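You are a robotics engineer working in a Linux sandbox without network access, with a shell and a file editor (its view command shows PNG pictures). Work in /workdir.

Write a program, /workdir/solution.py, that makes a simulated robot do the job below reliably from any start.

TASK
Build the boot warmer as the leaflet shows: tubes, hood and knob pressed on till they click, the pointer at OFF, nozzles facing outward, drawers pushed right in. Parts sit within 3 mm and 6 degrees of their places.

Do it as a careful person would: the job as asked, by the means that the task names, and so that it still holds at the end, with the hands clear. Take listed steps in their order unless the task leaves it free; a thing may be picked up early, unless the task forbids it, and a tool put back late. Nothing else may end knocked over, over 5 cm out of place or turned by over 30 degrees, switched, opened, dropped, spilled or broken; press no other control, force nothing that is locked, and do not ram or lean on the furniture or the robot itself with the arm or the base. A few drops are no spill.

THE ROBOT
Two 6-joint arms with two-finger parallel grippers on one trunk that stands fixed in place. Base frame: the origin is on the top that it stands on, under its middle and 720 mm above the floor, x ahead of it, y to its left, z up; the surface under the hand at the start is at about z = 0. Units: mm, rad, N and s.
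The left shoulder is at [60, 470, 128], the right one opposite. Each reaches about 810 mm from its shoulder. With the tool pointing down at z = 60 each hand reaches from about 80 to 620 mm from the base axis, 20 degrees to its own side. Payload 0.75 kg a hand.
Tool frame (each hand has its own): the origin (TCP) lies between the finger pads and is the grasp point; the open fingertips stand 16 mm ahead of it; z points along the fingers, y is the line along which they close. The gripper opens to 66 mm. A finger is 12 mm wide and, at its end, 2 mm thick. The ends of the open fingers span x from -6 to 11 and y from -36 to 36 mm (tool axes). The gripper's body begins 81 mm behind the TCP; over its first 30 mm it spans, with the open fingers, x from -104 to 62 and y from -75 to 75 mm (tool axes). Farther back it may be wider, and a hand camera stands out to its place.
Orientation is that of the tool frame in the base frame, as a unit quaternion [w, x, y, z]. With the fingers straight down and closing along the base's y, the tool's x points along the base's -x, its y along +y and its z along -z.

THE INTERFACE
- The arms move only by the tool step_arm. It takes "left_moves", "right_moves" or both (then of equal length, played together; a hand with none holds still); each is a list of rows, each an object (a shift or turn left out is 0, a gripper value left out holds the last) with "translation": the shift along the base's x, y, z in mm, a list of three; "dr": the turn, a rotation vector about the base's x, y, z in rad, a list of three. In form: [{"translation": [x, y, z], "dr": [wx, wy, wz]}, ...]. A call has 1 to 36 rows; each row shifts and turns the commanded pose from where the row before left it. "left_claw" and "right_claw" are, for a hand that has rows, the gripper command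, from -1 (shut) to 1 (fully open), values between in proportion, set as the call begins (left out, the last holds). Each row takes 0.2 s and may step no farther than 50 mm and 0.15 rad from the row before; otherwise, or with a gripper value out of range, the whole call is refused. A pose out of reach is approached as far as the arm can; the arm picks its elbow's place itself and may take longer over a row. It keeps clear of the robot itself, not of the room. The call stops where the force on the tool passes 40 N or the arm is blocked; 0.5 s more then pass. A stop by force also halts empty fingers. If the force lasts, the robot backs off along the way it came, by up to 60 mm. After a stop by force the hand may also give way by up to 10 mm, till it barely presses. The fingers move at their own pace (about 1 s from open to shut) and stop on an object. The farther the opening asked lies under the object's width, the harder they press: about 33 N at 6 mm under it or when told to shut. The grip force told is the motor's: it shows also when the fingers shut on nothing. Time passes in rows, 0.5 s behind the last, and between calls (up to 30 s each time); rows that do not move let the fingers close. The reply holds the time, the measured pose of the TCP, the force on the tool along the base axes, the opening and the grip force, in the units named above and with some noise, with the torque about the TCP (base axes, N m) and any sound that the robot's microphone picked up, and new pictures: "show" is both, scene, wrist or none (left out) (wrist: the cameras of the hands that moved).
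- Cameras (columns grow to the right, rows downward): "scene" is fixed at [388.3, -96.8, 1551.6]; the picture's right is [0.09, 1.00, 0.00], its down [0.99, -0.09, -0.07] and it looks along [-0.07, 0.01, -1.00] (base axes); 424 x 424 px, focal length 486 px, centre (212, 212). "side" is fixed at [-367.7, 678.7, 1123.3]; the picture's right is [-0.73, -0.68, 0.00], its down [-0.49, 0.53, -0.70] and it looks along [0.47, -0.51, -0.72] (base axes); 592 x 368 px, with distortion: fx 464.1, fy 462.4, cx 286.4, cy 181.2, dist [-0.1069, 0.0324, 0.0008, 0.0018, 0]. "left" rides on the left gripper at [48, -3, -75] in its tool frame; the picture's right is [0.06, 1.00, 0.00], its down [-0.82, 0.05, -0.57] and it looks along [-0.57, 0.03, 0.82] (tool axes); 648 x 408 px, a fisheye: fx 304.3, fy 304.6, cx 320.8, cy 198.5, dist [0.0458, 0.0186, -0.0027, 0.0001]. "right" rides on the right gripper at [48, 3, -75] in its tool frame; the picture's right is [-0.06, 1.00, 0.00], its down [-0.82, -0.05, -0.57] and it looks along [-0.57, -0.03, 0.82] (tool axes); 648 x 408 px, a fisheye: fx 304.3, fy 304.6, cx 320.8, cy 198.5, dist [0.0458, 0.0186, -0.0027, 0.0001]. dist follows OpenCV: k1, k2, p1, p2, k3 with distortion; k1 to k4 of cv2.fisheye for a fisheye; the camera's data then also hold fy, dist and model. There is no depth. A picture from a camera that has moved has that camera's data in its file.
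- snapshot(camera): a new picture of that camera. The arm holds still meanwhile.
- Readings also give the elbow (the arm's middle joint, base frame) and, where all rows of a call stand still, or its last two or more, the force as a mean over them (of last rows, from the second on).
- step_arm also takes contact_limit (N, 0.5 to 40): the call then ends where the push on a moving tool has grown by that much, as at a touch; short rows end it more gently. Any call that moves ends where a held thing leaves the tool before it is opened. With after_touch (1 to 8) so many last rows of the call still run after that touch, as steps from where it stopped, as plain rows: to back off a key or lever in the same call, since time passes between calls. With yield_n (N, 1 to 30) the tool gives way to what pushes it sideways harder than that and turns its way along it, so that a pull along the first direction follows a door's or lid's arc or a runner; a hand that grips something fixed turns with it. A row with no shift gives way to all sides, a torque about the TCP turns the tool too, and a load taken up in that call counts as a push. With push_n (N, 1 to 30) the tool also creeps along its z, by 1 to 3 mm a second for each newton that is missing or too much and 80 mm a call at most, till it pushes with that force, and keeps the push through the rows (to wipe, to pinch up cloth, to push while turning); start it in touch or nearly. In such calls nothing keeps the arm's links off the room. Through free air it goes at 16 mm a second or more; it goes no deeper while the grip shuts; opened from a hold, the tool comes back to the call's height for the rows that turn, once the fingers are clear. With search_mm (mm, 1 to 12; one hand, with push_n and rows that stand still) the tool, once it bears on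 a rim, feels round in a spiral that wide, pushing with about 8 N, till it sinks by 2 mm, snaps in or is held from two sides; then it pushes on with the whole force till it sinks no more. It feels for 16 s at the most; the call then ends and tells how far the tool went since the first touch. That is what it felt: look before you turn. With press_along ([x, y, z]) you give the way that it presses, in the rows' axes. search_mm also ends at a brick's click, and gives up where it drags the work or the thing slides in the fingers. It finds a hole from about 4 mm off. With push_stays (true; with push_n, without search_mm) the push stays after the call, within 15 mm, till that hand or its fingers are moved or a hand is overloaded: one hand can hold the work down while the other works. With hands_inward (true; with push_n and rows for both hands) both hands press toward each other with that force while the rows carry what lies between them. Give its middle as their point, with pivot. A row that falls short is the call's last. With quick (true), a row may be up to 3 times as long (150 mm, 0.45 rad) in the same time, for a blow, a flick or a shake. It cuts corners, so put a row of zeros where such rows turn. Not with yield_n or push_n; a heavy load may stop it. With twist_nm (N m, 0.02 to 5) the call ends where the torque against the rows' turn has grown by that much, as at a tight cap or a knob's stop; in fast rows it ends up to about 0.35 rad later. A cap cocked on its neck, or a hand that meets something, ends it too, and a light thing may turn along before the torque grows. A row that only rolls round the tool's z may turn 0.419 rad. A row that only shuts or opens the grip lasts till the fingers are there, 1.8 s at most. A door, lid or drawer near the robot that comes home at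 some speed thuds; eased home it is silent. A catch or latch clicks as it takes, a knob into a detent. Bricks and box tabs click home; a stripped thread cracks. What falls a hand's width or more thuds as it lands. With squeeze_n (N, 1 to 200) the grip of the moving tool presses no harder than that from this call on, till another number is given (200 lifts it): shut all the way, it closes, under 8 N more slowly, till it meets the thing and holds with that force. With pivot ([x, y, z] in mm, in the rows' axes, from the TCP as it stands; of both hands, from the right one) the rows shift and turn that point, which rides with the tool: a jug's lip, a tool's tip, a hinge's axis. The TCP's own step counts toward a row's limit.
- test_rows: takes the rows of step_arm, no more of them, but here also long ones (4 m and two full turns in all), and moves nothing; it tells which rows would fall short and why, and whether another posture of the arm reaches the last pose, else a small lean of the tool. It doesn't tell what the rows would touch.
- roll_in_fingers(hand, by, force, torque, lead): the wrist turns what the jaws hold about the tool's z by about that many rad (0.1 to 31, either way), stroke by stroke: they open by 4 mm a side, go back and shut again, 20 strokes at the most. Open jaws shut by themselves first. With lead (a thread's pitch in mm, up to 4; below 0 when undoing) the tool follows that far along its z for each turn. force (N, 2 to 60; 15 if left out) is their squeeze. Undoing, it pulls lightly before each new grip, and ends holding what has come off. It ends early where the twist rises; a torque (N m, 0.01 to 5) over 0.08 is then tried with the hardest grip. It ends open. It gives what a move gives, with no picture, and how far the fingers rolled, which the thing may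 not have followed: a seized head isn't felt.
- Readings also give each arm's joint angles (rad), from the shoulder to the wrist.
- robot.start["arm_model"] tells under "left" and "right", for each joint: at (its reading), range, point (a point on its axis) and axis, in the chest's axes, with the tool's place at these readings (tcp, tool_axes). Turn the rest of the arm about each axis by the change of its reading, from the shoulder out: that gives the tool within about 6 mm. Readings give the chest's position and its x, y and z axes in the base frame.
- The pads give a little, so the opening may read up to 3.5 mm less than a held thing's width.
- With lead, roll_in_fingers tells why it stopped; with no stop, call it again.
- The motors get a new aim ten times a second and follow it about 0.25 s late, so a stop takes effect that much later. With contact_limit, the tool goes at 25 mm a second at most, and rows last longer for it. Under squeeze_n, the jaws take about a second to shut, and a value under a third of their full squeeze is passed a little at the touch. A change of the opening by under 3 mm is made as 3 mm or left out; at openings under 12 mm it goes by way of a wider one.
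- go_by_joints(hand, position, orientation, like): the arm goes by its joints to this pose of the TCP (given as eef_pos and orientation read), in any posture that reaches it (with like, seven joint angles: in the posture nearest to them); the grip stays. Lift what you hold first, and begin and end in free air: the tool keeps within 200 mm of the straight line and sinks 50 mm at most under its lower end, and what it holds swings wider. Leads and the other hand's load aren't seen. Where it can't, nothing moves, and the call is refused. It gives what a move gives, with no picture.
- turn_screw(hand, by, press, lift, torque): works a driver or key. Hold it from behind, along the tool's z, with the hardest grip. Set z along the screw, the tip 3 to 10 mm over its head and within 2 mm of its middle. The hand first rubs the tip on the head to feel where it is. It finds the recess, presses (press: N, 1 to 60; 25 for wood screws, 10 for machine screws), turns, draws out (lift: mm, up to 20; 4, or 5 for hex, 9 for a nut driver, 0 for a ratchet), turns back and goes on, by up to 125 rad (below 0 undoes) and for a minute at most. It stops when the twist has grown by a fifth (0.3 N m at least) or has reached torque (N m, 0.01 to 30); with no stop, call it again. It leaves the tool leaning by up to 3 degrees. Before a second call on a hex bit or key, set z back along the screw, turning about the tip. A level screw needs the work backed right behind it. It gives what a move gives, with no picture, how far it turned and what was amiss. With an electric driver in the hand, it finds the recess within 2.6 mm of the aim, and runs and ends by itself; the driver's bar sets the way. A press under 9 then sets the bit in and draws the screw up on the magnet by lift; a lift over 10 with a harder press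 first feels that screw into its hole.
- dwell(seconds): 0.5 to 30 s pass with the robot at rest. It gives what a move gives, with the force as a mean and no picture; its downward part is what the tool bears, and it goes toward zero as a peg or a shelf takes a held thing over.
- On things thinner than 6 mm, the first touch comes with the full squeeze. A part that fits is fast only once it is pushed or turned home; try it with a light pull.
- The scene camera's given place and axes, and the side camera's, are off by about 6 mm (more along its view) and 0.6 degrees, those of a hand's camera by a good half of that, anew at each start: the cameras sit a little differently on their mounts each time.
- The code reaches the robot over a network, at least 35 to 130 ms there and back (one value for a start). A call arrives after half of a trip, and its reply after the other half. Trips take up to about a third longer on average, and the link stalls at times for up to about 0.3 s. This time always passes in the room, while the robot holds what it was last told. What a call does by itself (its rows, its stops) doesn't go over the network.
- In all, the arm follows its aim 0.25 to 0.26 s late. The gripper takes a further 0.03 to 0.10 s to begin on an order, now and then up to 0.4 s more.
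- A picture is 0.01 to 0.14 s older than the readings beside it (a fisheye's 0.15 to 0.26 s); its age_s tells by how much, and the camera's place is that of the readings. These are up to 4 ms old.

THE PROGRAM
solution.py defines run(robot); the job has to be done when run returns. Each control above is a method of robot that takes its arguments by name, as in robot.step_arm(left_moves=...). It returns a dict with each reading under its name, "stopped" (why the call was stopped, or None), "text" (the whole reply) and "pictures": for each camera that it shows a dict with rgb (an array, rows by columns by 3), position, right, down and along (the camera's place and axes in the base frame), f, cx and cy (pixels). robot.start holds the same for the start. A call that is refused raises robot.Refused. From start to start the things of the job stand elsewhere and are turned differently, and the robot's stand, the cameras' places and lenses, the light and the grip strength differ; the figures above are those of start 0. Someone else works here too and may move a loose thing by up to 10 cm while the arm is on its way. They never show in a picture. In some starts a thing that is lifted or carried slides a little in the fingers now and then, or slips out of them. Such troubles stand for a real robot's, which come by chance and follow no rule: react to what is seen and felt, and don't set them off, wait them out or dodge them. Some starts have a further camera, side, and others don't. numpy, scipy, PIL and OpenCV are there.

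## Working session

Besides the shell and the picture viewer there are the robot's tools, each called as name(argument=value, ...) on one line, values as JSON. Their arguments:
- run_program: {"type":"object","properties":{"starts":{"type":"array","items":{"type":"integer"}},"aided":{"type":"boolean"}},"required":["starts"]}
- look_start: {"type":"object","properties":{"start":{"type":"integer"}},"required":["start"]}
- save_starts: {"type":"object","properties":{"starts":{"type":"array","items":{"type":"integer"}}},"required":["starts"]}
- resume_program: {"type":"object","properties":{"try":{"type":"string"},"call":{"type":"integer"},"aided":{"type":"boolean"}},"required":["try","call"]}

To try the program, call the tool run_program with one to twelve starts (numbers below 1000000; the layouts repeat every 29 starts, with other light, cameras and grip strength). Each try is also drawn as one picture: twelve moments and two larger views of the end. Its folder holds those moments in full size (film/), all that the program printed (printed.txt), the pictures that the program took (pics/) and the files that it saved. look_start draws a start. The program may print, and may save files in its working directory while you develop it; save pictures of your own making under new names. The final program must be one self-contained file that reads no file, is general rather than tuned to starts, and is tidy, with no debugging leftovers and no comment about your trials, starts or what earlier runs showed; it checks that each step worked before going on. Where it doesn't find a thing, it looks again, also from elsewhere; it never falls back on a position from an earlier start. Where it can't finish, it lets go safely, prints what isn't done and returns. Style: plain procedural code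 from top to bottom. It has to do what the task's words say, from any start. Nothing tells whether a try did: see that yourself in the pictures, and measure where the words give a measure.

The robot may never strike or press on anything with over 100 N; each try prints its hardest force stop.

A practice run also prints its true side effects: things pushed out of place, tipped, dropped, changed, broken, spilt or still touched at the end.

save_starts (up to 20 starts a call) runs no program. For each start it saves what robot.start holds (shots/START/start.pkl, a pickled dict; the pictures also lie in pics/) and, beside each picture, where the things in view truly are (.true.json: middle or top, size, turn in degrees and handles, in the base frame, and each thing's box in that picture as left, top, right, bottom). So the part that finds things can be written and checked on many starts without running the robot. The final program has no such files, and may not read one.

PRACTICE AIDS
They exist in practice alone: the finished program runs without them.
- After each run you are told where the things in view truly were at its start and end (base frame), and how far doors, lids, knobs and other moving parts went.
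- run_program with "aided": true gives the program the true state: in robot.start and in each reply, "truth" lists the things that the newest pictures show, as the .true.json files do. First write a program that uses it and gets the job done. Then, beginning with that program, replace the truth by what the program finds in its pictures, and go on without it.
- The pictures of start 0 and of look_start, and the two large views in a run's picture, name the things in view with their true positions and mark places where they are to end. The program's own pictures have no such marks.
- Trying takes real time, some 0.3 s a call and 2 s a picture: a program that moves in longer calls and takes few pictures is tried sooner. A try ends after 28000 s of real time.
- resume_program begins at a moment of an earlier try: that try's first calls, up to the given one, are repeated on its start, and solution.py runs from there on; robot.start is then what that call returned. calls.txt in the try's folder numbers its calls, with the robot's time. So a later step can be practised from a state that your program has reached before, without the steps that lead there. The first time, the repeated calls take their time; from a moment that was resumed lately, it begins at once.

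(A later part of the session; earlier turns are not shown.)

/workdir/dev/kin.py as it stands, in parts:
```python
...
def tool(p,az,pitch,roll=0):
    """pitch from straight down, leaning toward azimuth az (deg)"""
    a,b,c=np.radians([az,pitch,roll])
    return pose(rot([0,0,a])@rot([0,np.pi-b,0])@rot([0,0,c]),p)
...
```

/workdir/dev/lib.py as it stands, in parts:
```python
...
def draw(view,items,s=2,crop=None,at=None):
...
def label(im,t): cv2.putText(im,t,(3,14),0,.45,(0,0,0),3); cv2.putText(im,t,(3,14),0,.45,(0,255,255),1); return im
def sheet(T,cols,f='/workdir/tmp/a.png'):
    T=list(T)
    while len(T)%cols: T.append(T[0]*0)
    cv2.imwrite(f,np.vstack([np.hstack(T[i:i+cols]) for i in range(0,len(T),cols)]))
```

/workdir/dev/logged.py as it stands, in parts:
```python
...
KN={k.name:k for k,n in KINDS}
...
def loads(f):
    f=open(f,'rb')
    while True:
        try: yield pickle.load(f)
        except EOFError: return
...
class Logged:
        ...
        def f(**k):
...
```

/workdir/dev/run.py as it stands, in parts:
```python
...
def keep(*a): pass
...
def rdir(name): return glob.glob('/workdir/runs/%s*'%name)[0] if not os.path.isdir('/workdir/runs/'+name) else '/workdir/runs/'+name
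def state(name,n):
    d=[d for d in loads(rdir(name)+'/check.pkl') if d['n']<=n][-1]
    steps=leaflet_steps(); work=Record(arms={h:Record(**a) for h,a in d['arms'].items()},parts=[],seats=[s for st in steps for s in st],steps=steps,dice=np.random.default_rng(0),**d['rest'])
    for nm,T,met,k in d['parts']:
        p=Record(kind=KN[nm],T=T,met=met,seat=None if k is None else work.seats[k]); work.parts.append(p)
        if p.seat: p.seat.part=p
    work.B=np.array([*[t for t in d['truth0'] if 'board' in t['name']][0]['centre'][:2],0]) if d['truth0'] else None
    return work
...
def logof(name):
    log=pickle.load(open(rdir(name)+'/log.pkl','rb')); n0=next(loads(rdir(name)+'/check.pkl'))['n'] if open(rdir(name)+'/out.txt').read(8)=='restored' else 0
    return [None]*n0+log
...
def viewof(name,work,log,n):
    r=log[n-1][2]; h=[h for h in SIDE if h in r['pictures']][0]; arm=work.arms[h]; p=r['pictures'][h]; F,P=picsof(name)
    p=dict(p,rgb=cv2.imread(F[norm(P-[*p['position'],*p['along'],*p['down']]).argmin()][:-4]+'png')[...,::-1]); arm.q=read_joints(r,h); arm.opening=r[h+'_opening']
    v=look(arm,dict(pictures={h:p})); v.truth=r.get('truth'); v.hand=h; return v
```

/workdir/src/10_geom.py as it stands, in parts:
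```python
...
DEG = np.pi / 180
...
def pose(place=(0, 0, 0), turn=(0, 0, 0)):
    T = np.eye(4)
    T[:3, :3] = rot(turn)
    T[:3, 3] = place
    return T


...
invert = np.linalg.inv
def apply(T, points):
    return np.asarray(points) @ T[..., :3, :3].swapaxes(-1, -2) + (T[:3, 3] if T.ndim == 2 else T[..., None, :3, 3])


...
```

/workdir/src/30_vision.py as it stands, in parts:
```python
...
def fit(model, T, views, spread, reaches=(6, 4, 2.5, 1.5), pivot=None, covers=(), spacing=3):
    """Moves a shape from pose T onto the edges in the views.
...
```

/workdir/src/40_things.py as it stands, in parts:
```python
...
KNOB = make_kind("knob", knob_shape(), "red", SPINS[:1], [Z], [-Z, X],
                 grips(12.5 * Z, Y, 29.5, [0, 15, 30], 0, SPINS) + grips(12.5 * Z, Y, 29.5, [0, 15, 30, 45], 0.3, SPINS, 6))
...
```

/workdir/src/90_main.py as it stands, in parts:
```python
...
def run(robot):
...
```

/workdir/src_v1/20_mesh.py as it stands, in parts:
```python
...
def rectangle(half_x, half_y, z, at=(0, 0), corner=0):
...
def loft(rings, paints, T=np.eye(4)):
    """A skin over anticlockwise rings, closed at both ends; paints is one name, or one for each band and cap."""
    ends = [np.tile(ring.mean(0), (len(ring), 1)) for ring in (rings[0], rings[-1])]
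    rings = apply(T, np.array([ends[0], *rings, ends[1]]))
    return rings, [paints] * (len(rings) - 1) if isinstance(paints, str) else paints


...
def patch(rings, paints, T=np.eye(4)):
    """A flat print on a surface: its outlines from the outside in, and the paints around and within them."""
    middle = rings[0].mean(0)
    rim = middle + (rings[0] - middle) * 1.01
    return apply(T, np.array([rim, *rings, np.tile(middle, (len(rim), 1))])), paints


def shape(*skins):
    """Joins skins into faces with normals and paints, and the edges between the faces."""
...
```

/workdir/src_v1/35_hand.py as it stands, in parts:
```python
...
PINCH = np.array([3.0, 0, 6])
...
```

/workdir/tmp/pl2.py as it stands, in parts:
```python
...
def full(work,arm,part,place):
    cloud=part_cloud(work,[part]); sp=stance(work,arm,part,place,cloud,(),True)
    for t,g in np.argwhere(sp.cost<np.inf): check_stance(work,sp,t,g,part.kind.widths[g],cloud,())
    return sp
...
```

```bash
cd /workdir && cat dev/run.py dev/ed.py tmp/k1.py; cat src/30_vision.py
```

```text
exec(open('/workdir/dev/lib.py').read())
exec(open('/workdir/dev/logged.py').read().split("class Logged")[0])
def note(*a): print(*a)
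def keep(*a): pass
def off(*a): return ''
def rdir(name): return glob.glob('/workdir/runs/%s*'%name)[0] if not os.path.isdir('/workdir/runs/'+name) else '/workdir/runs/'+name
def state(name,n):
    d=[d for d in loads(rdir(name)+'/check.pkl') if d['n']<=n][-1]
    steps=leaflet_steps(); work=Record(arms={h:Record(**a) for h,a in d['arms'].items()},parts=[],seats=[s for st in steps for s in st],steps=steps,dice=np.random.default_rng(0),**d['rest'])
    for nm,T,met,k in d['parts']:
        p=Record(kind=KN[nm],T=T,met=met,seat=None if k is None else work.seats[k]); work.parts.append(p)
        if p.seat: p.seat.part=p
    work.B=np.array([*[t for t in d['truth0'] if 'board' in t['name']][0]['centre'][:2],0]) if d['truth0'] else None
    return work
import json,functools
def logof(name):
    log=pickle.load(open(rdir(name)+'/log.pkl','rb')); n0=next(loads(rdir(name)+'/check.pkl'))['n'] if open(rdir(name)+'/out.txt').read(8)=='restored' else 0
    return [None]*n0+log
@functools.cache
def picsof(name):
    F=sorted(glob.glob(rdir(name)+'/pics/*_left.json')+glob.glob(rdir(name)+'/pics/*_right.json')); return F,np.array([[*j['position'],*j['along'],*j['down']] for j in map(json.load,map(open,F))])
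def viewof(name,work,log,n):
    r=log[n-1][2]; h=[h for h in SIDE if h in r['pictures']][0]; arm=work.arms[h]; p=r['pictures'][h]; F,P=picsof(name)
    p=dict(p,rgb=cv2.imread(F[norm(P-[*p['position'],*p['along'],*p['down']]).argmin()][:-4]+'png')[...,::-1]); arm.q=read_joints(r,h); arm.opening=r[h+'_opening']
    v=look(arm,dict(pictures={h:p})); v.truth=r.get('truth'); v.hand=h; return v
def sub(f,a,b,n=1):
    f='/workdir/src/'+[g for g in __import__('os').listdir('/workdir/src') if g.startswith(f)][0]
    s=open(f).read(); assert s.count(a)>=1,(f,a); assert n==0 or s.count(a)==1,('many',f,a); open(f,'w').write(s.replace(a,b))
def redo(f,name,new):
    f='/workdir/src/'+[g for g in __import__('os').listdir('/workdir/src') if g.startswith(f)][0]
    s=open(f).read(); i=s.index('\ndef '+name+'(')+1; j=s.find('\n\n\n',i); j=len(s)-1 if j<0 else j
    open(f,'w').write(s[:i]+new.strip('\n')+s[j:] if new.strip() else s[:i].rstrip('\n')+s[j:])
exec(open('/workdir/dev/run.py').read())
# usage: name kindprefix [from to] : crops of kept fits, raw and overlaid
name,kind=sys.argv[1:3]; lo,hi=(map(int,sys.argv[3:5]) if len(sys.argv)>3 else (0,9999)); log=logof(name); tiles=[]; crop=int(os.environ.get('CROP',330)); s=float(os.environ.get('S',2))
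for d in loads(rdir(name)+'/keep.pkl'):
    if d['name'].startswith(kind) and lo<=d['n']<=hi and len(tiles)<int(os.environ.get('N',12)):
        work=state(name,d['n']); v=viewof(name,work,log,d['n']); m=KN[d['name']].model if d['name'] in KN else BASE if kind=='base' else BOARD
        at=apply(d['T'],KN[d['name']].middle) if d['name'] in KN else None
        if not os.environ.get('NORAW'): tiles.append(label(draw(v,[],s,crop,at),str(d['n'])))
        tiles.append(label(draw(v,[(m,d['T'])],s,crop,at),str(d['n'])))
sheet(tiles,int(os.environ.get('C',4)))


# ---------------------------------------------------------------- pictures

BRIGHTNESS = {"black": 0, "dark": 1, "orange": 2, "red": 2, "blue": 2, "ring": 3, "wood": 3, "grey": 4, "white": 5}


def project(lens, points):
    """Pixels of points that are given in the camera's frame."""
    out = np.hypot(points[..., 0], points[..., 1]) + 1e-9
    if lens.get("model") == "fisheye":
        a, k = np.arctan2(out, points[..., 2]), [float(k) for k in lens["dist"]]
        b = a * a
        scale = a * (1 + b * (k[0] + b * (k[1] + b * (k[2] + b * k[3])))) / out
    else:
        scale = 1 / np.maximum(points[..., 2], 1e-3)
    return np.stack([lens["cx"] + lens["f"] * scale * points[..., 0],
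                     lens["cy"] + lens.get("fy", lens["f"]) * scale * points[..., 1]], -1)


def rays(lens, pixels):
    """Directions, in a hand camera's frame, in which it sees these pixels."""
    x, y = (pixels[..., 0] - lens["cx"]) / lens["f"], (pixels[..., 1] - lens["cy"]) / lens["fy"]
    out, a = np.hypot(x, y) + 1e-12, np.linspace(0, 1.6, 800)
    a = np.interp(out, a * np.polyval([*lens["dist"][::-1], 1], a * a), a)
    return np.stack([np.sin(a) * x / out, np.sin(a) * y / out, np.cos(a)], -1)


def sample(image, pixels):
    flat = pixels.reshape(-1, 2).astype(np.float32)
    padded = np.vstack([flat, np.zeros((1000 - len(flat) % 1000, 2), np.float32)]).reshape(-1, 1000, 2)
    values = cv2.remap(image, padded, None, cv2.INTER_LINEAR, borderMode=cv2.BORDER_REPLICATE)
    return values.reshape(-1, *image.shape[2:])[:len(flat)].reshape(pixels.shape[:-1] + image.shape[2:])


def ramp(value, low, high):
    return np.clip((value - low) / (high - low), 0, 1)


def given_camera(picture):
    return frame(picture["position"], np.array(picture["along"]), np.array(picture["down"]))


def in_picture(view, pixels, margin=3):
    rows, columns = view.colour.shape[:2]
    x, y = pixels[..., 0], pixels[..., 1]
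    inside = (x > margin) & (y > margin) & (x < columns - 1 - margin) & (y < rows - 1 - margin)
    return inside & (np.hypot(x - view.lens["cx"], y - view.lens["cy"]) < 350)


def make_view(picture, camera):
    """A picture scaled to its white, with its lens and the camera's pose."""
    rgb = picture["rgb"].astype(np.float32)
    few = rgb[::4, ::4].reshape(-1, 3) + 1
    plain = few[(few.max(1) < 1.32 * few.min(1)) & (few.max(1) < 250) & (few.mean(1) > 0.7 * np.percentile(few.mean(1), 90))]
    cast = np.median(plain / plain.mean(1, keepdims=True), 0) if len(plain) > 200 else np.ones(3)
    colour = (rgb / cast / np.clip(np.percentile(few.max(1), 90), 110, 235)).astype(np.float32)
    lens = {key: picture[key] for key in ("f", "fy", "cx", "cy", "dist", "model") if key in picture}
    return Record(colour=colour, lens=lens, camera=camera, covers=[])


def paint_match(paint, colours):
    """How well colours match a paint, from 0 to 1."""
    red, green, blue = np.moveaxis(colours, -1, 0) + 0.02
    top, low = np.maximum(np.maximum(red, green), blue), np.minimum(np.minimum(red, green), blue)
    if paint in ("orange", "red"):
        warm = ramp(green / red, 0.72, 0.6) * ramp(blue / red, 0.62, 0.5) * ramp(red, 0.12, 0.2)
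        return warm * ramp((green - blue) / (np.abs(red - blue) + 1e-3), *((0.08, 0.16) if paint == "orange" else (0.18, 0.1)))
    if paint == "blue":
        return ramp(blue - 1.2 * red, 0.02, 0.09)
    if paint == "wood":
        return ramp(blue / red, 0.9, 0.82) * ramp(green / red, 0.62, 0.72) * ramp(top, 0.15, 0.25)
    if paint == "grey":
        return ramp(top, 0.2, 0.35) * ramp(low / top, 0.68, 0.8)
    if paint == "white":
        return ramp(top, 0.3, 0.45) * ramp(low / top, 0.62, 0.76)
    return ramp(0.8 * top - low, 0.08, 0) * ramp(top, *{"dark": (0.56, 0.4), "black": (0.7, 0.45), "ring": (0.15, 0.25)}[paint])


def outline(model, T, view, spacing, covers=()):
    """Points along the edges of a shape at pose T that show in the view, spacing pixels apart."""
    to_camera = invert(view.camera) @ T
    eye = invert(to_camera)[:3, 3]
    front = (((eye - model.middles) * model.normals).sum(1) > 0)[model.sides]
    rim = front[:, 0] != front[:, 1]
    edges = np.flatnonzero(rim | (model.sharp | model.printed) & front[:, 0])
    a, b = unit(model.ends[edges, 0] - eye), unit(model.ends[edges, 1] - eye)
    run = np.r_[0, np.cumsum(norm(a - b))] * view.lens["f"]
    at = np.interp(np.arange(spacing / 2, run[-1], spacing), run, np.arange(len(run)))
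    edges, share = edges[np.minimum(at.astype(int), len(edges) - 1)], at % 1
    along = model.ends[edges, 1] - model.ends[edges, 0]
    points = model.ends[edges, 0] + share[:, None] * along
    rim, sides = rim[edges], model.sides[edges]
    inner, outer = np.where(front[edges, :1], sides, sides[:, ::-1]).T
    away = np.where(rim[:, None], model.normals[inner] + model.normals[outer], points - model.middles[inner])
    along = unit(np.where((rim & ~model.sharp[edges])[:, None], np.cross(away, points - eye), along))
    across = unit(np.cross(along, points - eye))
    across *= np.sign((across * away).sum(1))[:, None]
    pixels = project(view.lens, apply(to_camera, points))
    tangent = unit(project(view.lens, apply(to_camera, points + 0.1 * along)) - pixels)
    normal = tangent[:, ::-1] * [1, -1]
    normal *= np.sign(((project(view.lens, apply(to_camera, points + 0.1 * across)) - pixels) * normal).sum(1))[:, None]
    shown = in_picture(view, pixels) & (apply(to_camera, points)[:, 2] > 10)
    shown &= rim | (np.abs((model.normals[inner] * unit(points - eye)).sum(1)) > np.where(model.sharp[edges], 0.05, 0.25))
    beside = across * (norm(points - eye) / view.lens["f"])[:, None]
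    shown[shown] = ~hidden(model, eye, (points + 0.3 * beside * rim[:, None])[shown], 1.5)
    for cover, place in [*view.covers, *covers]:
        to_cover = invert(place) @ T
        probes = apply(to_cover, np.vstack([(points + 3 * beside)[shown], (points - 3 * beside)[shown]]))
        shown[shown] = ~hidden(cover, apply(to_cover, eye), probes, 2.5).reshape(2, -1).any(0)
    found = dict(points=points, pixels=pixels, normal=normal, tangent=tangent, rim=rim, edges=edges, share=share,
                 inner=model.paints[inner], outer=np.where(rim & (model.paints[outer] != "black"), "", model.paints[outer]))
    return Record(**{key: value[shown] for key, value in found.items()})


def find_edges(view, line, reach):
    """For each outline point: how far out along its normal the matching edge lies, and how clear that edge is."""
    steps = np.arange(-reach - 2.5, reach + 2.6, 0.5)
    pixels = line.pixels[:, None] + steps[:, None] * line.normal[:, None]
    colour = sum(sample(view.colour, pixels + side * line.tangent[:, None]) for side in (-1, 0, 1)) / 3
    soft, colour = cv2.blur(colour, (3, 1)), colour ** 1.5
    change = colour[:, 6:-2] - colour[:, 2:-6] + 2 * (colour[:, 5:-3] - colour[:, 3:-5])
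    strength = norm(change) / 3.5
    level = np.maximum(colour[:, 8:], colour[:, :-8]).max(2) + 0.08
    score = strength / (strength + 0.12 * level)
    for inner, outer in set(zip(line.inner, line.outer)):
        rows = (line.inner == inner) & (line.outer == outer)
        match = paint_match(inner, soft[rows])
        score[rows] *= 0.15 + 0.85 * match[:, :-8]
        if not outer:
            score[rows] *= 1 - (0.2 if inner in ("white", "grey", "wood") else 0.5) * match[:, 8:]
            if inner == "dark":
                score[rows] *= np.where(change[rows].sum(2) > 0, 1, 0.3)
        elif outer == inner:
            score[rows] *= 0.7 * match[:, 8:]
        else:
            score[rows] *= change[rows].sum(2) * (BRIGHTNESS[outer] - BRIGHTNESS[inner]) > 0
    steps = steps[5:-5]
    low, middle, high = strength[:, :-2], strength[:, 1:-1], strength[:, 2:]
    score = score[:, 1:-1] * (middle >= low) * (middle > high) * in_picture(view, pixels[:, 5:-5], 1)
    best = np.arange(len(score)), (score * np.exp(-0.4 * (steps / reach) ** 2)).argmax(1)
    fine = 0.25 * (low[best] - high[best]) / np.minimum(low[best] - 2 * middle[best] + high[best], -1e-9)
    return steps[best[1]] + np.clip(fine, -0.25, 0.25), ramp(score[best], 0.1, 0.5)


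def fit(model, T, views, spread, reaches=(6, 4, 2.5, 1.5), pivot=None, covers=(), spacing=3):
    """Moves a shape from pose T onto the edges in the views.

    spread tells how far it may turn about and shift along the axes of pivot, which is T unless given.
    The result holds the pose, the share of the edges that were met, how firmly they hold the pose, and the gain:
    the length of edges met beyond chance, by which poses can be compared.
    """
    pivot = T if pivot is None else pivot
    local, moved, prior = invert(pivot) @ T, np.zeros(6), np.diag(1 / np.square(spread))
    firmness, quality, rims = np.zeros((6, 6)), np.zeros(0), np.zeros(0, bool)
    for reach in reaches:
        rows = []
        for view in views:
            line = outline(model, pivot @ twist(moved) @ local, view, spacing, covers)
            if not len(line.points):
                continue
            offset, clear = find_edges(view, line, reach)
            edge = line.pixels + offset[:, None] * line.normal
            camera = invert(pivot) @ view.camera
            ray = rays(view.lens, edge)
            plane = unit(np.cross(ray, rays(view.lens, edge + line.tangent))) @ camera[:3, :3].T
            plane *= view.lens["f"] / norm(apply(twist(moved) @ local, line.points) - camera[:3, 3])[:, None]
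            rows.append((apply(local, line.points), plane, plane @ camera[:3, 3], clear, line.outer != line.inner))
        if not rows:
            break
        points, planes, heights, weights, rims = map(np.concatenate, zip(*rows))
        for scale in np.array([0.7, 0.4, 0.25, 0.2]) * reach + 0.2:
            turned = points @ rot(moved[:3]).T
            miss = ((turned + moved[3:]) * planes).sum(1) - heights
            slopes = np.hstack([np.cross(turned, planes), planes])
            weighted = slopes.T * (weights / (1 + (miss / scale) ** 2) ** 2 * spacing / 3)
            firmness = weighted @ slopes
            step = -np.linalg.solve(firmness + prior, weighted @ miss + prior @ moved)
            moved = np.r_[rotvec(rot(step[:3]) @ rot(moved[:3])), moved[3:] + step[3:]]
        quality = weights * np.exp(-1.75 * (miss / reach) ** 2)
    return Record(T=pivot @ twist(moved) @ local, met=quality[rims].sum() / max(rims.sum(), 1), length=rims.sum() * spacing,
                  gain=(quality - np.where(rims, 0.25, 0.12)).sum() * spacing, firmness=firmness, moved=moved)
```

```bash
cd /workdir && export OMP_NUM_THREADS=1 OPENBLAS_NUM_THREADS=1; S=3 CROP=330 N=8 C=4 python3 tmp/k1.py 019_start29 knob 256 295; cat tmp/h1.py; cat dev/lib.py
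```

```text
exec(open('/workdir/dev/run.py').read())
def note(*a): pass
dice=np.random.default_rng(0); pre=sys.argv[1]
for name in sys.argv[2:]:
  log=logof(name); last=-9
  for d in loads(rdir(name)+'/keep.pkl'):
    n=d['n']; r=log[n-1][2]
    if d['name'] not in KN or not any(p in d['name'] for p in pre.split(',')): continue
    h=[h for h in SIDE if h in r['pictures']][0]
    if r[h+'_grasp_force']<15: continue
    work=state(name,n); v=viewof(name,work,log,n); kind=KN[d['name']]; arm=work.arms[h]; out=[]; t0=time.process_time()
    for k in range(3):
        slip=pose(PINCH)@twist(dice.normal(size=6)*[.01,.03 if k<1 else .15,.01,1 if k<1 else 3,.4,1 if k<1 else 5])@pose(-PINCH) if k else np.eye(4)
        p=Record(kind=kind,in_hand=slip@(ref if k else invert(v.tool)@d['T']),met_in_hand=0 if k==0 else m0,pinched=apply(invert(d['T'])@v.tool,PINCH),width=20); arm.held=p; arm.opening=30
        sight_held(arm,v)
        if k==0: ref=p.in_hand; m0=p.met_in_hand; first=p.T
        else: out.append('%.1f'%norm(apply(p.in_hand,np.zeros(3))-apply(ref,np.zeros(3))))
    c=apply(first,kind.middle)+work.B; ts=[t for t in d['truth'] if kind.name.split()[-1] in t['name']]
    e=min((c-t['centre'] for t in ts),key=norm) if ts else None
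    print(name[4:],n,d['name'][:6],'met %.2f'%m0,'moved %.1f'%norm(first[:3,3]-d['T'][:3,3]),'err',np.round(e,1) if ts else '',out,'%.1fs'%(time.process_time()-t0),flush=True)
import glob,pickle,time,sys,os
for f in sorted(glob.glob('/workdir/src/*.py')): exec(compile(open(f).read(),f,'exec'))
np.set_printoptions(precision=2,suppress=True,linewidth=200)
def draw(view,items,s=2,crop=None,at=None):
    im=np.clip(view.colour[...,::-1]**.8*220,0,255).astype(np.uint8); im=cv2.resize(im,None,fx=s,fy=s,interpolation=cv2.INTER_CUBIC)
    U=[np.zeros((0,2))]
    for m,T in items:
        l=outline(m,T,view,2); U.append(l.pixels)
        for u in l.pixels: cv2.circle(im,tuple(np.round(((u+.5)*s-.5)*16).astype(int)),9,(0,255,0),-1,cv2.LINE_AA,4)
    if crop:
        U=np.vstack(U); c=((U.min(0)+U.max(0))/2*s).astype(int) if len(U) else (np.array([324,150])*s).astype(int)
        if at is not None: c=(np.clip(project(view.lens,apply(invert(view.camera),at)),0,[647,407])*s).astype(int)
        im=cv2.copyMakeBorder(im,crop,crop,crop,crop,0)[c[1]+crop//2:c[1]+crop//2+crop,c[0]+crop//2:c[0]+crop//2+crop]
    return np.ascontiguousarray(im)
def label(im,t): cv2.putText(im,t,(3,14),0,.45,(0,0,0),3); cv2.putText(im,t,(3,14),0,.45,(0,255,255),1); return im
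def sheet(T,cols,f='/workdir/tmp/a.png'):
    T=list(T)
    while len(T)%cols: T.append(T[0]*0)
    cv2.imwrite(f,np.vstack([np.hstack(T[i:i+cols]) for i in range(0,len(T),cols)]))
```

View /workdir/tmp/a.png

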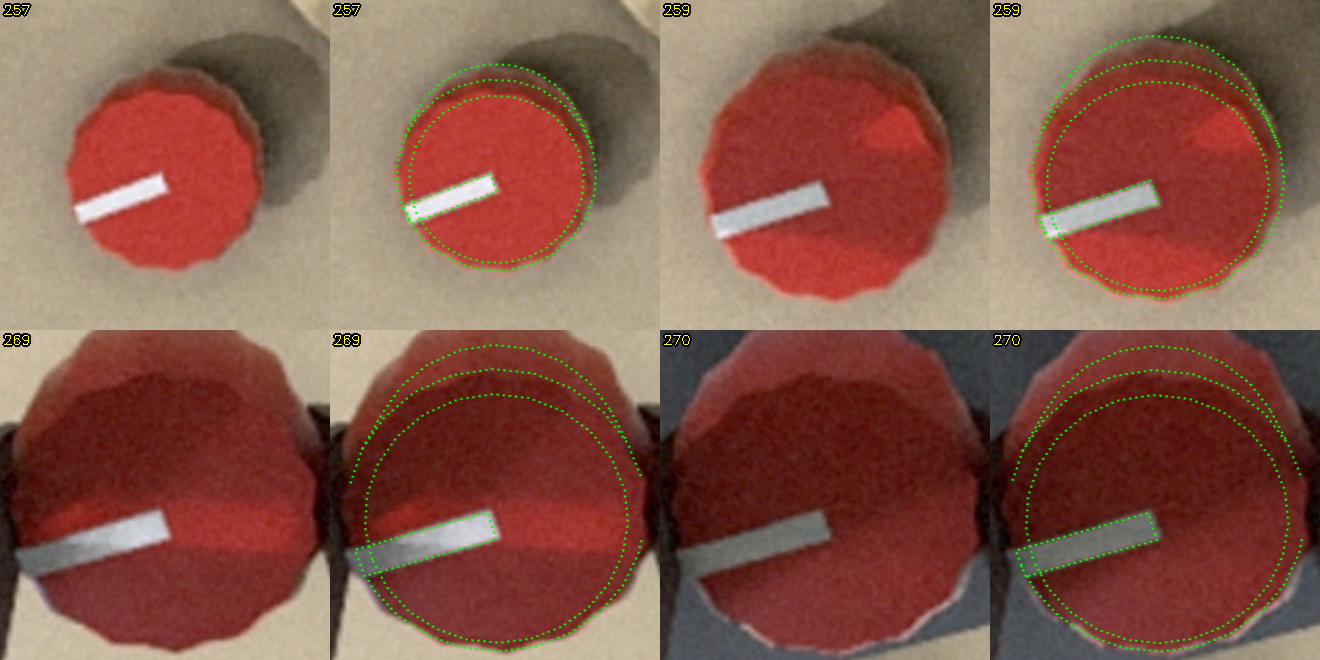

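```bash
cd /workdir && export OMP_NUM_THREADS=1 OPENBLAS_NUM_THREADS=1; cat > tmp/k3.py <<'E'
exec(open('/workdir/dev/run.py').read())
kind=sys.argv[1]; tiles=[]; which=list(map(int,os.environ.get('W','1,2').split(','))); crop=int(os.environ.get('CROP',330)); s=float(os.environ.get('S',2))
for name in sys.argv[2:]:
    log=logof(name); D=[d for d in loads(rdir(name)+'/keep.pkl') if d['name'].startswith(kind)]
    for k in which:
        d=D[k]; work=state(name,d['n']); v=viewof(name,work,log,d['n']); K=KN[d['name']]
        tiles.append(label(draw(v,[(K.model,d['T'])]*int(os.environ.get('OV',0)),s,crop,apply(d['T'],K.middle)),name[9:]+' '+str(d['n'])))
sheet(tiles,int(os.environ.get('C',4)))
E
S=2.2 W=2,4 python3 tmp/k3.py knob 019_start29 019_start30 019_start31 019_start32 019_start33 019_start34
```

```text
(no output)
```

View /workdir/tmp/a.png

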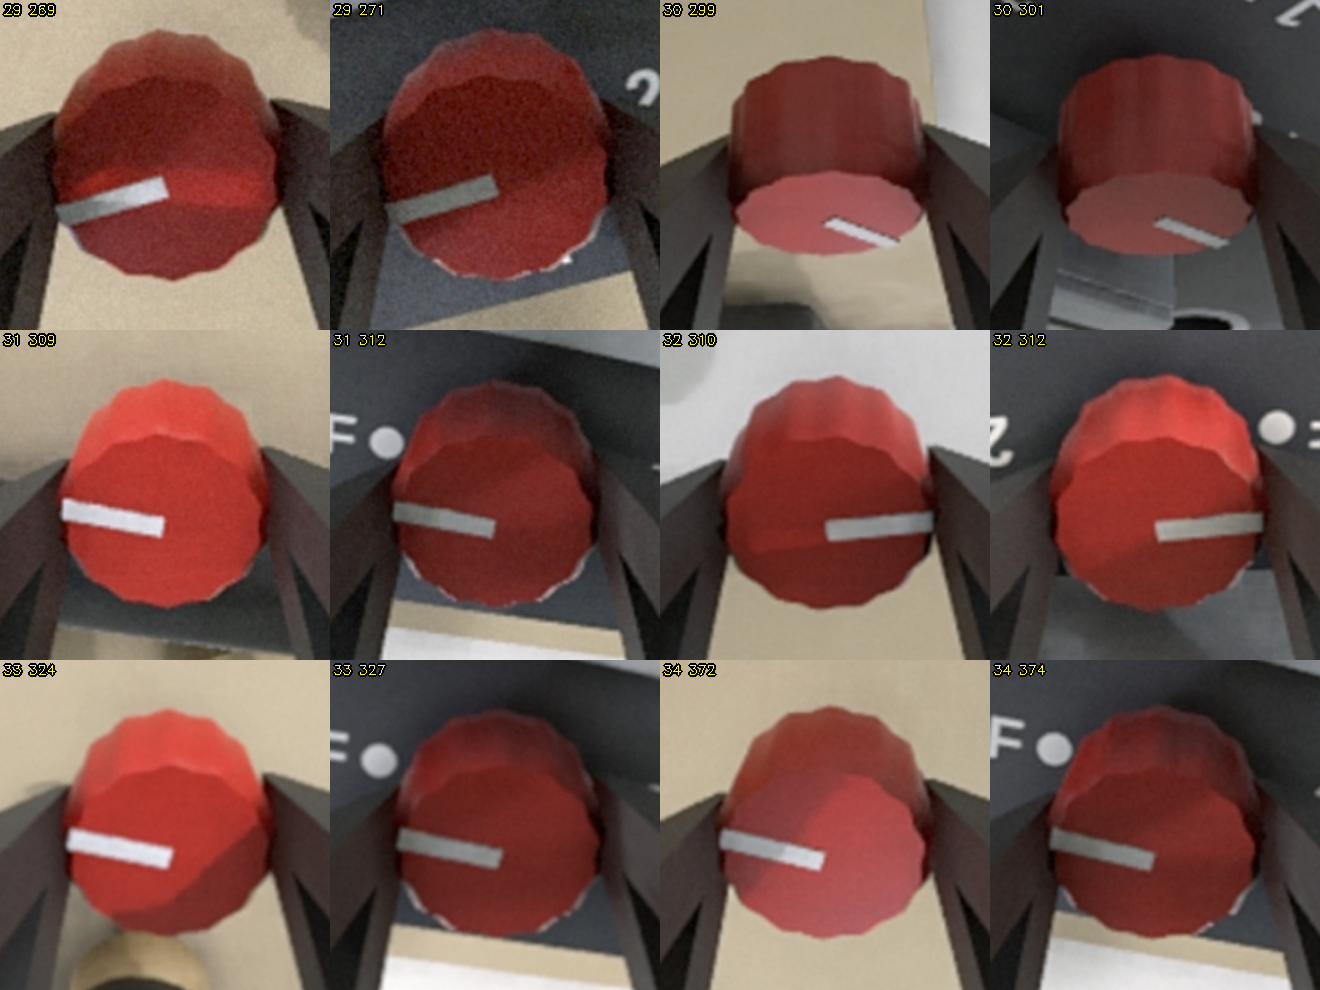

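```bash
cd /workdir && cat src/20_mesh.py; ls dev tmp | tr '\n' ' '
```

```text
# ---------------------------------------------------------------- shapes

def circle(radius, z, at=(0, 0), n=24):
    a = np.arange(n) * 2 * np.pi / n
    radius = radius * (1 + 3.3 / n ** 2)
    return np.column_stack([at[0] + radius * np.cos(a), at[1] + radius * np.sin(a), np.full(n, float(z))])


def rectangle(half_x, half_y, z, at=(0, 0), corner=0):
    points = []
    for k, (i, j) in enumerate([(1, 1), (-1, 1), (-1, -1), (1, -1)]):
        for a in (k + np.linspace(0, 1, 5 if corner else 1)) * np.pi / 2:
            points.append([at[0] + i * (half_x - corner) + corner * np.cos(a),
                           at[1] + j * (half_y - corner) + corner * np.sin(a), z])
    return np.array(points, float)


def loft(rings, paints, T=np.eye(4)):
    """A skin over anticlockwise rings, closed at both ends; paints is one name, or one for each band and cap."""
    ends = [np.tile(ring.mean(0), (len(ring), 1)) for ring in (rings[0], rings[-1])]
    rings = apply(T, np.array([ends[0], *rings, ends[1]]))
    return rings, [paints] * (len(rings) - 1) if isinstance(paints, str) else paints


def lathe(profile, paints, at=(0, 0), n=24):
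    return loft([circle(radius, z, at, n) for radius, z in profile], paints)


def block(low, high, paint):
    half, at = (np.array(high) - low) / 2, (np.array(high) + low) / 2
    return loft([rectangle(half[0], half[1], z, at) for z in (low[2], high[2])], paint)


def patch(rings, paints, T=np.eye(4)):
    """A flat print on a surface: its outlines from the outside in, and the paints around and within them."""
    middle = rings[0].mean(0)
    rim = middle + (rings[0] - middle) * 1.01
    return apply(T, np.array([rim, *rings, np.tile(middle, (len(rim), 1))])), paints


def shape(*skins):
    """Joins skins into faces with normals and paints, and the edges between the faces."""
    quads, paints, ends, sides = [], [], [], []
    for rings, names in skins:
        n, first = rings.shape[1], len(quads)
        for k, name in enumerate(names):
            for i in range(n):
                j, face = (i + 1) % n, first + k * n + i
                quads.append([rings[k, i], rings[k, j], rings[k + 1, j], rings[k + 1, i]])
                paints.append(name)
                ends.append([rings[k, j], rings[k + 1, j]])
                sides.append([face, first + k * n + j])
                if k:
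                    ends.append([rings[k, i], rings[k, j]])
                    sides.append([face, face - n])
    quads, paints, sides = np.array(quads), np.array(paints), np.array(sides)
    normals = unit(np.cross(quads[:, 2] - quads[:, 0], quads[:, 3] - quads[:, 1]))
    sharp = (normals[sides[:, 0]] * normals[sides[:, 1]]).sum(1) < 0.75
    return Record(skins=skins, quads=quads, normals=normals, middles=quads.mean(1), paints=paints, ends=np.array(ends),
                  sides=sides, sharp=sharp, printed=paints[sides[:, 0]] != paints[sides[:, 1]])


def scatter(model, spacing):
    """Points about spacing apart on a shape's faces, and the face of each."""
    points, faces = [], []
    for face, (a, b, c, d) in enumerate(model.quads):
        counts = [int(max(norm(b - a), norm(c - d)) * 2 / spacing) + 2, int(max(norm(d - a), norm(c - b)) * 2 / spacing) + 2]
        u, v = grid(*[np.linspace(0, 1, count) for count in counts]).T[..., None]
        points.append((a * (1 - u) + b * u) * (1 - v) + (d * (1 - u) + c * u) * v)
        faces += [face] * len(u)
    points = np.vstack(points)
    keep = np.unique(np.round(points / spacing), axis=0, return_index=True)[1]
    return points[keep], np.array(faces)[keep]


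def hidden(model, eye, points, margin=1.0):
    """Which points the shape covers as seen from eye; all in the shape's frame."""
    height = ((model.middles - eye) * model.normals).sum(1)
    front = height < -1e-6
    corners, lines = model.quads[front] - eye, points - eye
    walls = np.cross(corners, np.roll(corners, -1, 1)).transpose(1, 2, 0)
    through = (lines @ walls[0] <= 1e-6) & (lines @ walls[1] <= 1e-6)
    through &= (lines @ walls[2] <= 1e-6) & (lines @ walls[3] <= 1e-6)
    i, j = np.nonzero(through)
    share = height[front][j] / np.minimum((lines[i] * model.normals[front][j]).sum(1), -1e-9)
    covered = np.zeros(len(points), bool)
    covered[i[(1 - share) * norm(lines[i]) > margin]] = True
    return covered
dev: ba1.py ba2.py ba3.py build.sh cal24.py data.py dims.py e1.py e2.py e3.py e4.py e5.py e6.py e7.py ed.py fitdims.py fitfix.py fitparts.py kin.py km1.py km2.py lib.py logged.py maps.py run.py vis0.py x_hood.py  tmp: D.npy T.pkl a.png am.py b.png b1.py c.png c1.py cal.pkl d0.py d1.py d2.py d3.py e.py f1.py f2.py f3.py f4.py grid.py h1.py j1.py j2.py j3.py j4.py k1.py k2.py k3.py keep.pkl log.pkl m0.png m1.py m10.png m20.png mock.py mock2.py mock3.py mont.py o1.py o1.txt o2.txt p1.py parts0.pkl parts1.pkl parts10.pkl parts11.pkl parts12.pkl parts13.pkl parts14.pkl parts15.pkl parts16.pkl parts17.pkl parts18.pkl parts19.pkl parts2.pkl parts20.pkl parts21.pkl parts22.pkl parts23.pkl parts24.pkl parts25.pkl parts26.pkl parts3.pkl parts4.pkl parts5.pkl parts6.pkl parts7.pkl parts8.pkl parts9.pkl pf.pkl pl1.py pl2.py prof.txt src_bak1 t1.py t2.py t3.py tr.py u1.py u2.py u3.py up.py v1.py v2.py w1.py 
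```

```bash
cd /workdir && export OMP_NUM_THREADS=1 OPENBLAS_NUM_THREADS=1; cat > tmp/kn.py <<'E'
exec(open('/workdir/dev/run.py').read())
from scipy.optimize import minimize
data=[]
for name in ['019_start%d'%s for s in range(29,35)]:
    log=logof(name); D=[d for d in loads(rdir(name)+'/keep.pkl') if d['name']=='knob']
    for k in (1,2,4):
        d=D[k]; work=state(name,d['n']); v=viewof(name,work,log,d['n']); t=[t for t in d['truth'] if 'knob' in t['name']][0]
        T=d['T'].copy()
        if name[-2:]=='29' and k>1: T=v.tool@pose(PINCH)@pose(turn=7.5*DEG*Y)@pose(-PINCH)@invert(v.tool)@T
        T[:3,3]+=t['centre']-work.B-apply(T,[0,0,9.25]); data.append((v,T))
print(t)
def model(p,m=2):
    R,d,h1,top,H,p0,p1,pw,ph,pz=p
    a=np.arange(16*m)*2*np.pi/16/m+ph
    r=R-d*np.abs(np.sin(8*(a-ph)))
    ring=lambda s,z:np.column_stack([s*r*np.cos(a),s*r*np.sin(a),np.full(len(a),z)])
    return shape(loft([ring(1,0),ring(1,h1),ring(top,H)],'red'),patch([rectangle((p1-p0)/2,pw,H+pz,((p0+p1)/2,0))],['red','white']))
def score(M,show=False):
    F=[fit(M,T,[v],[.05,.05,.05,.6,.6,.6],(5,3,2,1.5),T@pose(9*Z),spacing=3) for v,T in data]
    if show: print(np.array([f.met for f in F]),np.array([f.gain for f in F]).astype(int)); sheet([draw(v,[(M,f.T)],2.2,330,apply(f.T,[0,0,9])) for (v,T),f in list(zip(data,F))[1::3]+list(zip(data,F))[2::3]],4)
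    return np.mean([f.gain for f in F])
print('old',score(KNOB.model,True))
p=np.array([15,.6,14.,.93,18,.4,14.1,1.46,0,.2]); st=np.array([.2,.2,1.5,.02,.3,.3,.3,.1,.1,.2])
for ph in np.arange(4)*np.pi/32: p[8]=ph; print(ph,score(model(p)))
p[8]=max(np.arange(4)*np.pi/32,key=lambda ph:score(model(np.r_[p[:8],ph,p[9]])))
best=score(model(p))
for it in range(5):
    for i in range(len(p)):
        for sg in (1,-1):
            while True:
                q=p.copy(); q[i]+=sg*st[i]; s=score(model(q))
                if s>best: p,best=q,s
                else: break
    st*=.65; print(best,p,flush=True)
score(model(p),True); print('m=4',score(model(p,4)))
E
time python3 tmp/kn.py
```

```text
{'name': 'red timer knob', 'centre': [299.0, -23.0, 98.0], 'size': [30.0, 30.0, 18.0], 'yaw': -91.0, 'tilt': 3, 'foot_top_z': [89.0, 108.0]}
[0.5 0.4 0.5 0.5 0.5 0.7 0.7 0.7 0.6 0.6 0.6 0.6 0.7 0.6 0.6 0.5 0.5 0.5] [ 62  50 133 109 134 167 131 196 108 139 136 187 126 160 109  94  98 112]
old 125.56601585805113
0.0 144.23807318017157
0.09817477042468103 152.32814649668936
0.19634954084936207 159.9410505234876
0.2945243112740431 153.30009924871922
176.05623050282645 [14.8  0.4 14.   0.9 18.   0.1 13.5  1.5  0.2  0.2]
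176.19665825418625 [14.8  0.4 14.   0.9 18.   0.1 13.5  1.4  0.2  0.2]
176.19665825418625 [14.8  0.4 14.   0.9 18.   0.1 13.5  1.4  0.2  0.2]
177.31080080758775 [14.8  0.3 14.   0.9 18.   0.  13.4  1.4  0.2  0.2]
177.31080080758775 [14.8  0.3 14.   0.9 18.   0.  13.4  1.4  0.2  0.2]
[0.5 0.4 0.5 0.5 0.5 0.7 0.8 0.7 0.7 0.7 0.7 0.7 0.7 0.7 0.7 0.6 0.5 0.7] [ 94 106 177 129 152 182 165 244 200 217 214 247 155 224 188 142 146 200]
m=4 175.5974787433984
real	0m37.662s
user	0m37.498s
sys	0m0.159s
```

View /workdir/tmp/a.png

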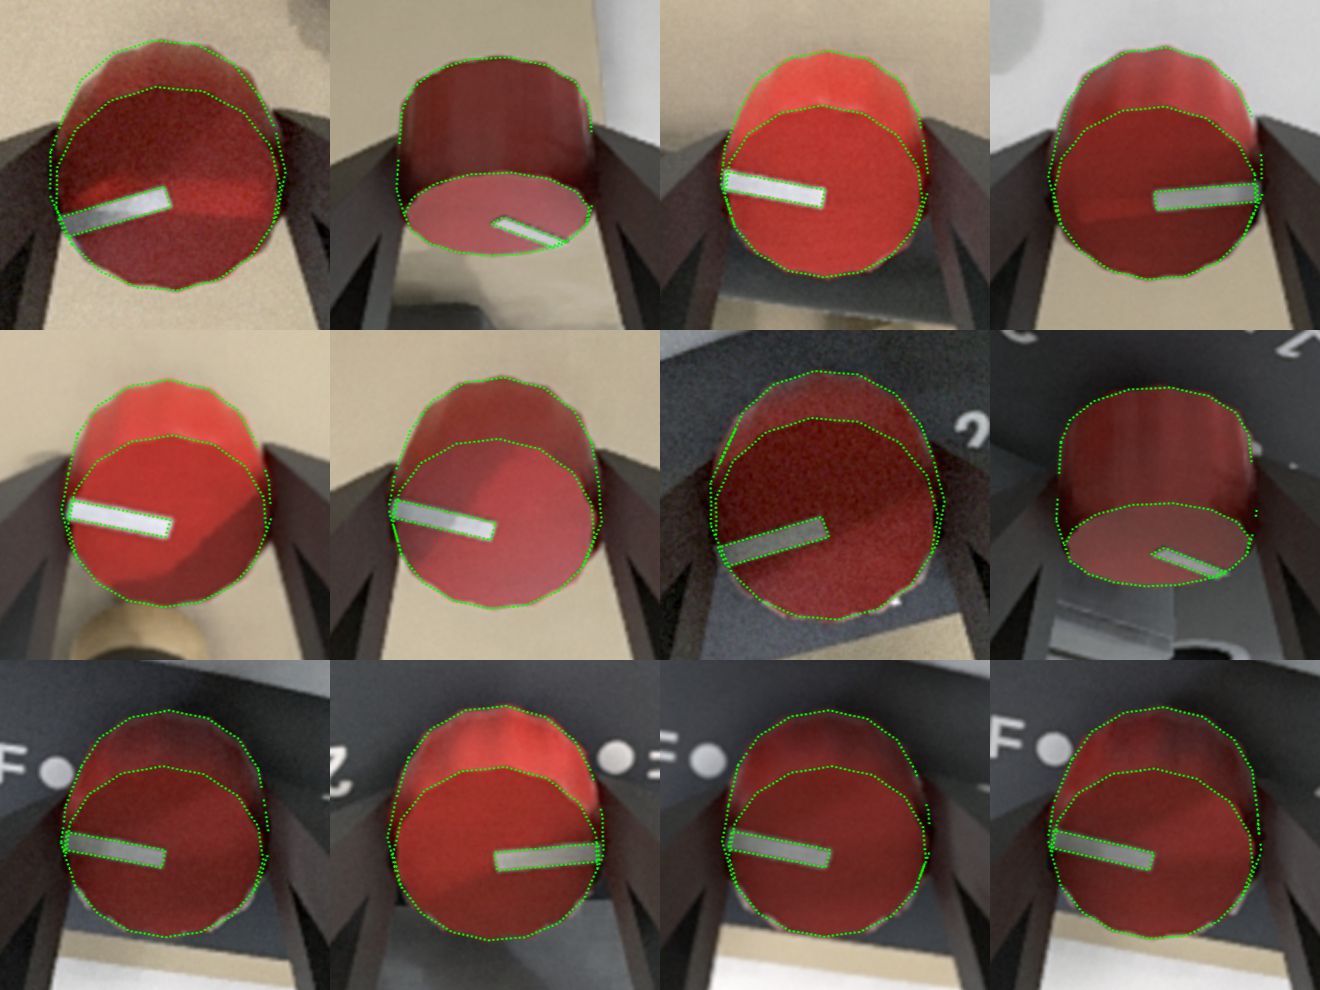

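```bash
cd /workdir && export OMP_NUM_THREADS=1 OPENBLAS_NUM_THREADS=1; sed -i 's/print(best,p,flush=True)/print(best,p.round(3).tolist(),flush=True)/' tmp/kn.py; python3 tmp/kn.py | tail -4 | head -1; cat > tmp/seg.sh <<'E'
# usage: seg.sh RUN from to : log lines between call numbers
awk -v a=$2 -v b=$3 '/^== #/{n=substr($2,2)+0} n>=a&&n<=b' /workdir/runs/$1*/out.txt | grep -v "${SKIP:-feed\|  spot}" | cut -c1-${W:-165}
E
sh tmp/seg.sh 019_start30 0 70; echo; sh tmp/seg.sh 019_start31 80 130
```

```text
177.31080080758775 [14.8, 0.345, 14.0, 0.91, 18.0, 0.018, 13.418, 1.395, 0.196, 0.2]
   support 0.69 1857 [ 0.3  0.2 -0.1 -0.5 -0.5 -0.2]
   support 0.45 4899 [-0.1 -0.   0.  -0.2  0.3  0. ]
   again nozzle 0.61 1092 [-0.2 -0.3 -1.1]
   again nozzle 0.62 1194 [-0.5 -0.2 -1.7]
== #43 t=221 drawer left cost 0.1 grip 2 from [-171.2  243.1   19.1] to seat [ -0.5 108.6  17.2]
   seen 0.70 [ 0.2 -0.3 -0.4 -0.8 -0.1  0.9] err[-1.  -0.   0.9] yaw 177/177 tilt 7/7
   seen 0.63 [-0.2  0.1  0.   0.1 -0.  -0.2] err[-0.9 -0.   0.8] yaw 177/177 tilt 7/7
   at [ 0.2 -0.  -0.4 -0.5  0.2 -0.3] [ 0.5 -0.7 -2.5]
   shut 12.9 13.3 [ 0.3 -0.1  0.2]
   held 0.65 325 [-0.2  0.4 -0.5  0.6  0.2 -0.7] open 12.9 err[-2.4 -0.4  1.3] yaw 177/177 tilt 6/6
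   #55 stopped in row 22 (left hand): the held thing left the tool; the commanded pose is now the measured one []
!! TROUBLE #55 stopped in row 22 (left hand): the held thing left the tool; the commanded pose is now the measured one
   support 0.68 2763 [ 0.1 -0.1  0.   0.5 -0.4  0.4]
   support 0.52 6132 [-0.1 -0.  -0.   0.1 -0.2  0.1]
   again nozzle 0.67 1464 [0.2 0.1 0.4]
   again nozzle 0.59 1335 [-0.3 -0.   0.2]
   again hood 0.76 3942 [ 0.1  0.6 -0.2]
   again cartridge 0.70 834 [-0.6 -0.3 -0.3]
== #64 t=275 drawer left cost 0.2 grip 1 from [ -1.1 194.3  21.9] to seat [ -0.  108.4  17.2]
   seen 0.65 [ 0.1 -0.5 -0.  -0.2 -0.2  0.5] err[-0.3  0.   0.4] yaw 87/87 tilt 0/0
   seen 0.64 [-0.   0.6 -0.1  0.1  0.1  0.5] err[-0.2  0.1  0.9] yaw 87/87 tilt 0/0
   at [ 0.1 -0.1  0.1  0.4  0.1  0.3] [ 1.4 -0.7 -2.5]
   shut 12.9 13.3 [-0.2 -0.1  0.6]
   held 0.68 621 [ 0.1 -2.1  0.1 -0.2  0.2  0.4] open 12.9 err[-0.7  0.7  0.4] yaw 87/87 tilt 2/0
   held 0.70 672 [-0.1 -0.1 -0.1  0.  -0.  -0. ] open 12.9 err[-0.   0.6 -0.1] yaw 90/90 tilt 0/2
   support 0.00 0 [0. 0. 0. 0. 0. 0.]
   held 0.66 583 [ 0.  -0.2  0.1  0.  -0.  -0.3] open 12.9 err[-0.1  0.7  0.5] yaw 90/90 tilt 1/2
   support 0.00 0 [0. 0. 0. 0. 0. 0.]
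   mouth [0. 0.] [-0.2 74.4 -0.1] [ 2.5 -1.5 -1.2]
      eased [0.  1.5 0.2] [ 0.7 -0.9  0.8]
   support 0.51 1101 [ 0.1  0.1  0.1 -0.5 -0.   0.1]
   placed drawer 0.60 [-0.2 -0.1 -0.   0.5 -1.  -0. ] err[-0.5  0.2  0.9] yaw 90/90 tilt 0/0

== #85 t=247 cartridge left cost 2.5 grip 22 from [ -9.1 276.1  31.2] to flat [-224.  140.    0.]
   seen 0.97 [-0.4 -0.3  0.1 -0.2  0.4 -0.2] err[-0.3  0.5 -0. ] yaw -47/133 tilt 0/0
   seen 0.93 [ 0.   0.1 -0.2  0.1 -0.1 -0.4] err[-0.1  0.4 -0.4] yaw -47/133 tilt 0/0
   at [0.2 0.2 0.  0.3 0.8 0.6] [-1.  -0.7 -2.8]
   shut 18.9 20 [ 1.4 -0.7  0.6]
   held 0.95 358 [ 0.2  0.8  0.1 -0.6  1.  -0. ] open 18.9 err[-0.   0.6  0.2] yaw -47/133 tilt 0/1
   #101 stopped in row 6 (left hand): the held thing left the tool; the commanded pose is now the measured one ['heard: thud']
!! TROUBLE #101 stopped in row 6 (left hand): the held thing left the tool; the commanded pose is now the measured one
   support 0.66 3771 [-0.1 -0.1 -0.1  0.2  1.3  0.6]
   support 0.53 5127 [-0.1  0.  -0.   0.   0.1  0.4]
   again drawer 0.60 3030 [0.  0.3 0. ]
== #110 t=305 cartridge left cost 2.5 grip 22 from [-26.3 247.9  31.3] to flat [-248.  152.    0.]
   seen 0.97 [-0.3  0.1  0.1 -0.1  0.1  0. ] err[-0.4 -0.1  0.3] yaw -48/132 tilt 1/0
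   seen 0.85 [ 0.9  0.3 -0.  -0.1  0.3 -0.2] err[-0.4  0.3  0.1] yaw -48/132 tilt 0/0
   at [-0.1  0.1  0.1 -0.6  0.6  0.3] [ 1.6 -2.3 -1.3]
   shut 18.9 20 [ 2.7 -2.1 -0.6]
   held 0.93 350 [ 0.1 -0.1 -0.  -1.   0.9  0.1] open 18.9 err[0.3 0.7 0.2] yaw -48/132 tilt 0/0
   held 0.59 197 [ 0.  -0.5  0.4  0.  -0.1 -0.1] open 18.9 err[0.6 0.5 0.2] yaw -0/-180 tilt 3/3
   held 0.70 250 [ 0.  -0.2  0.2  0.1 -0.1  0.1] open 18.9 err[0.1 0.7 0. ] yaw -0/180 tilt 0/0
   mouth [0. 0.] [0.1 0.2 4.5] [ 0.2 -0.6  0.9]
   left 0.64 err[-0.3  0.5  0.3] yaw 0/180 tilt 0/0
```

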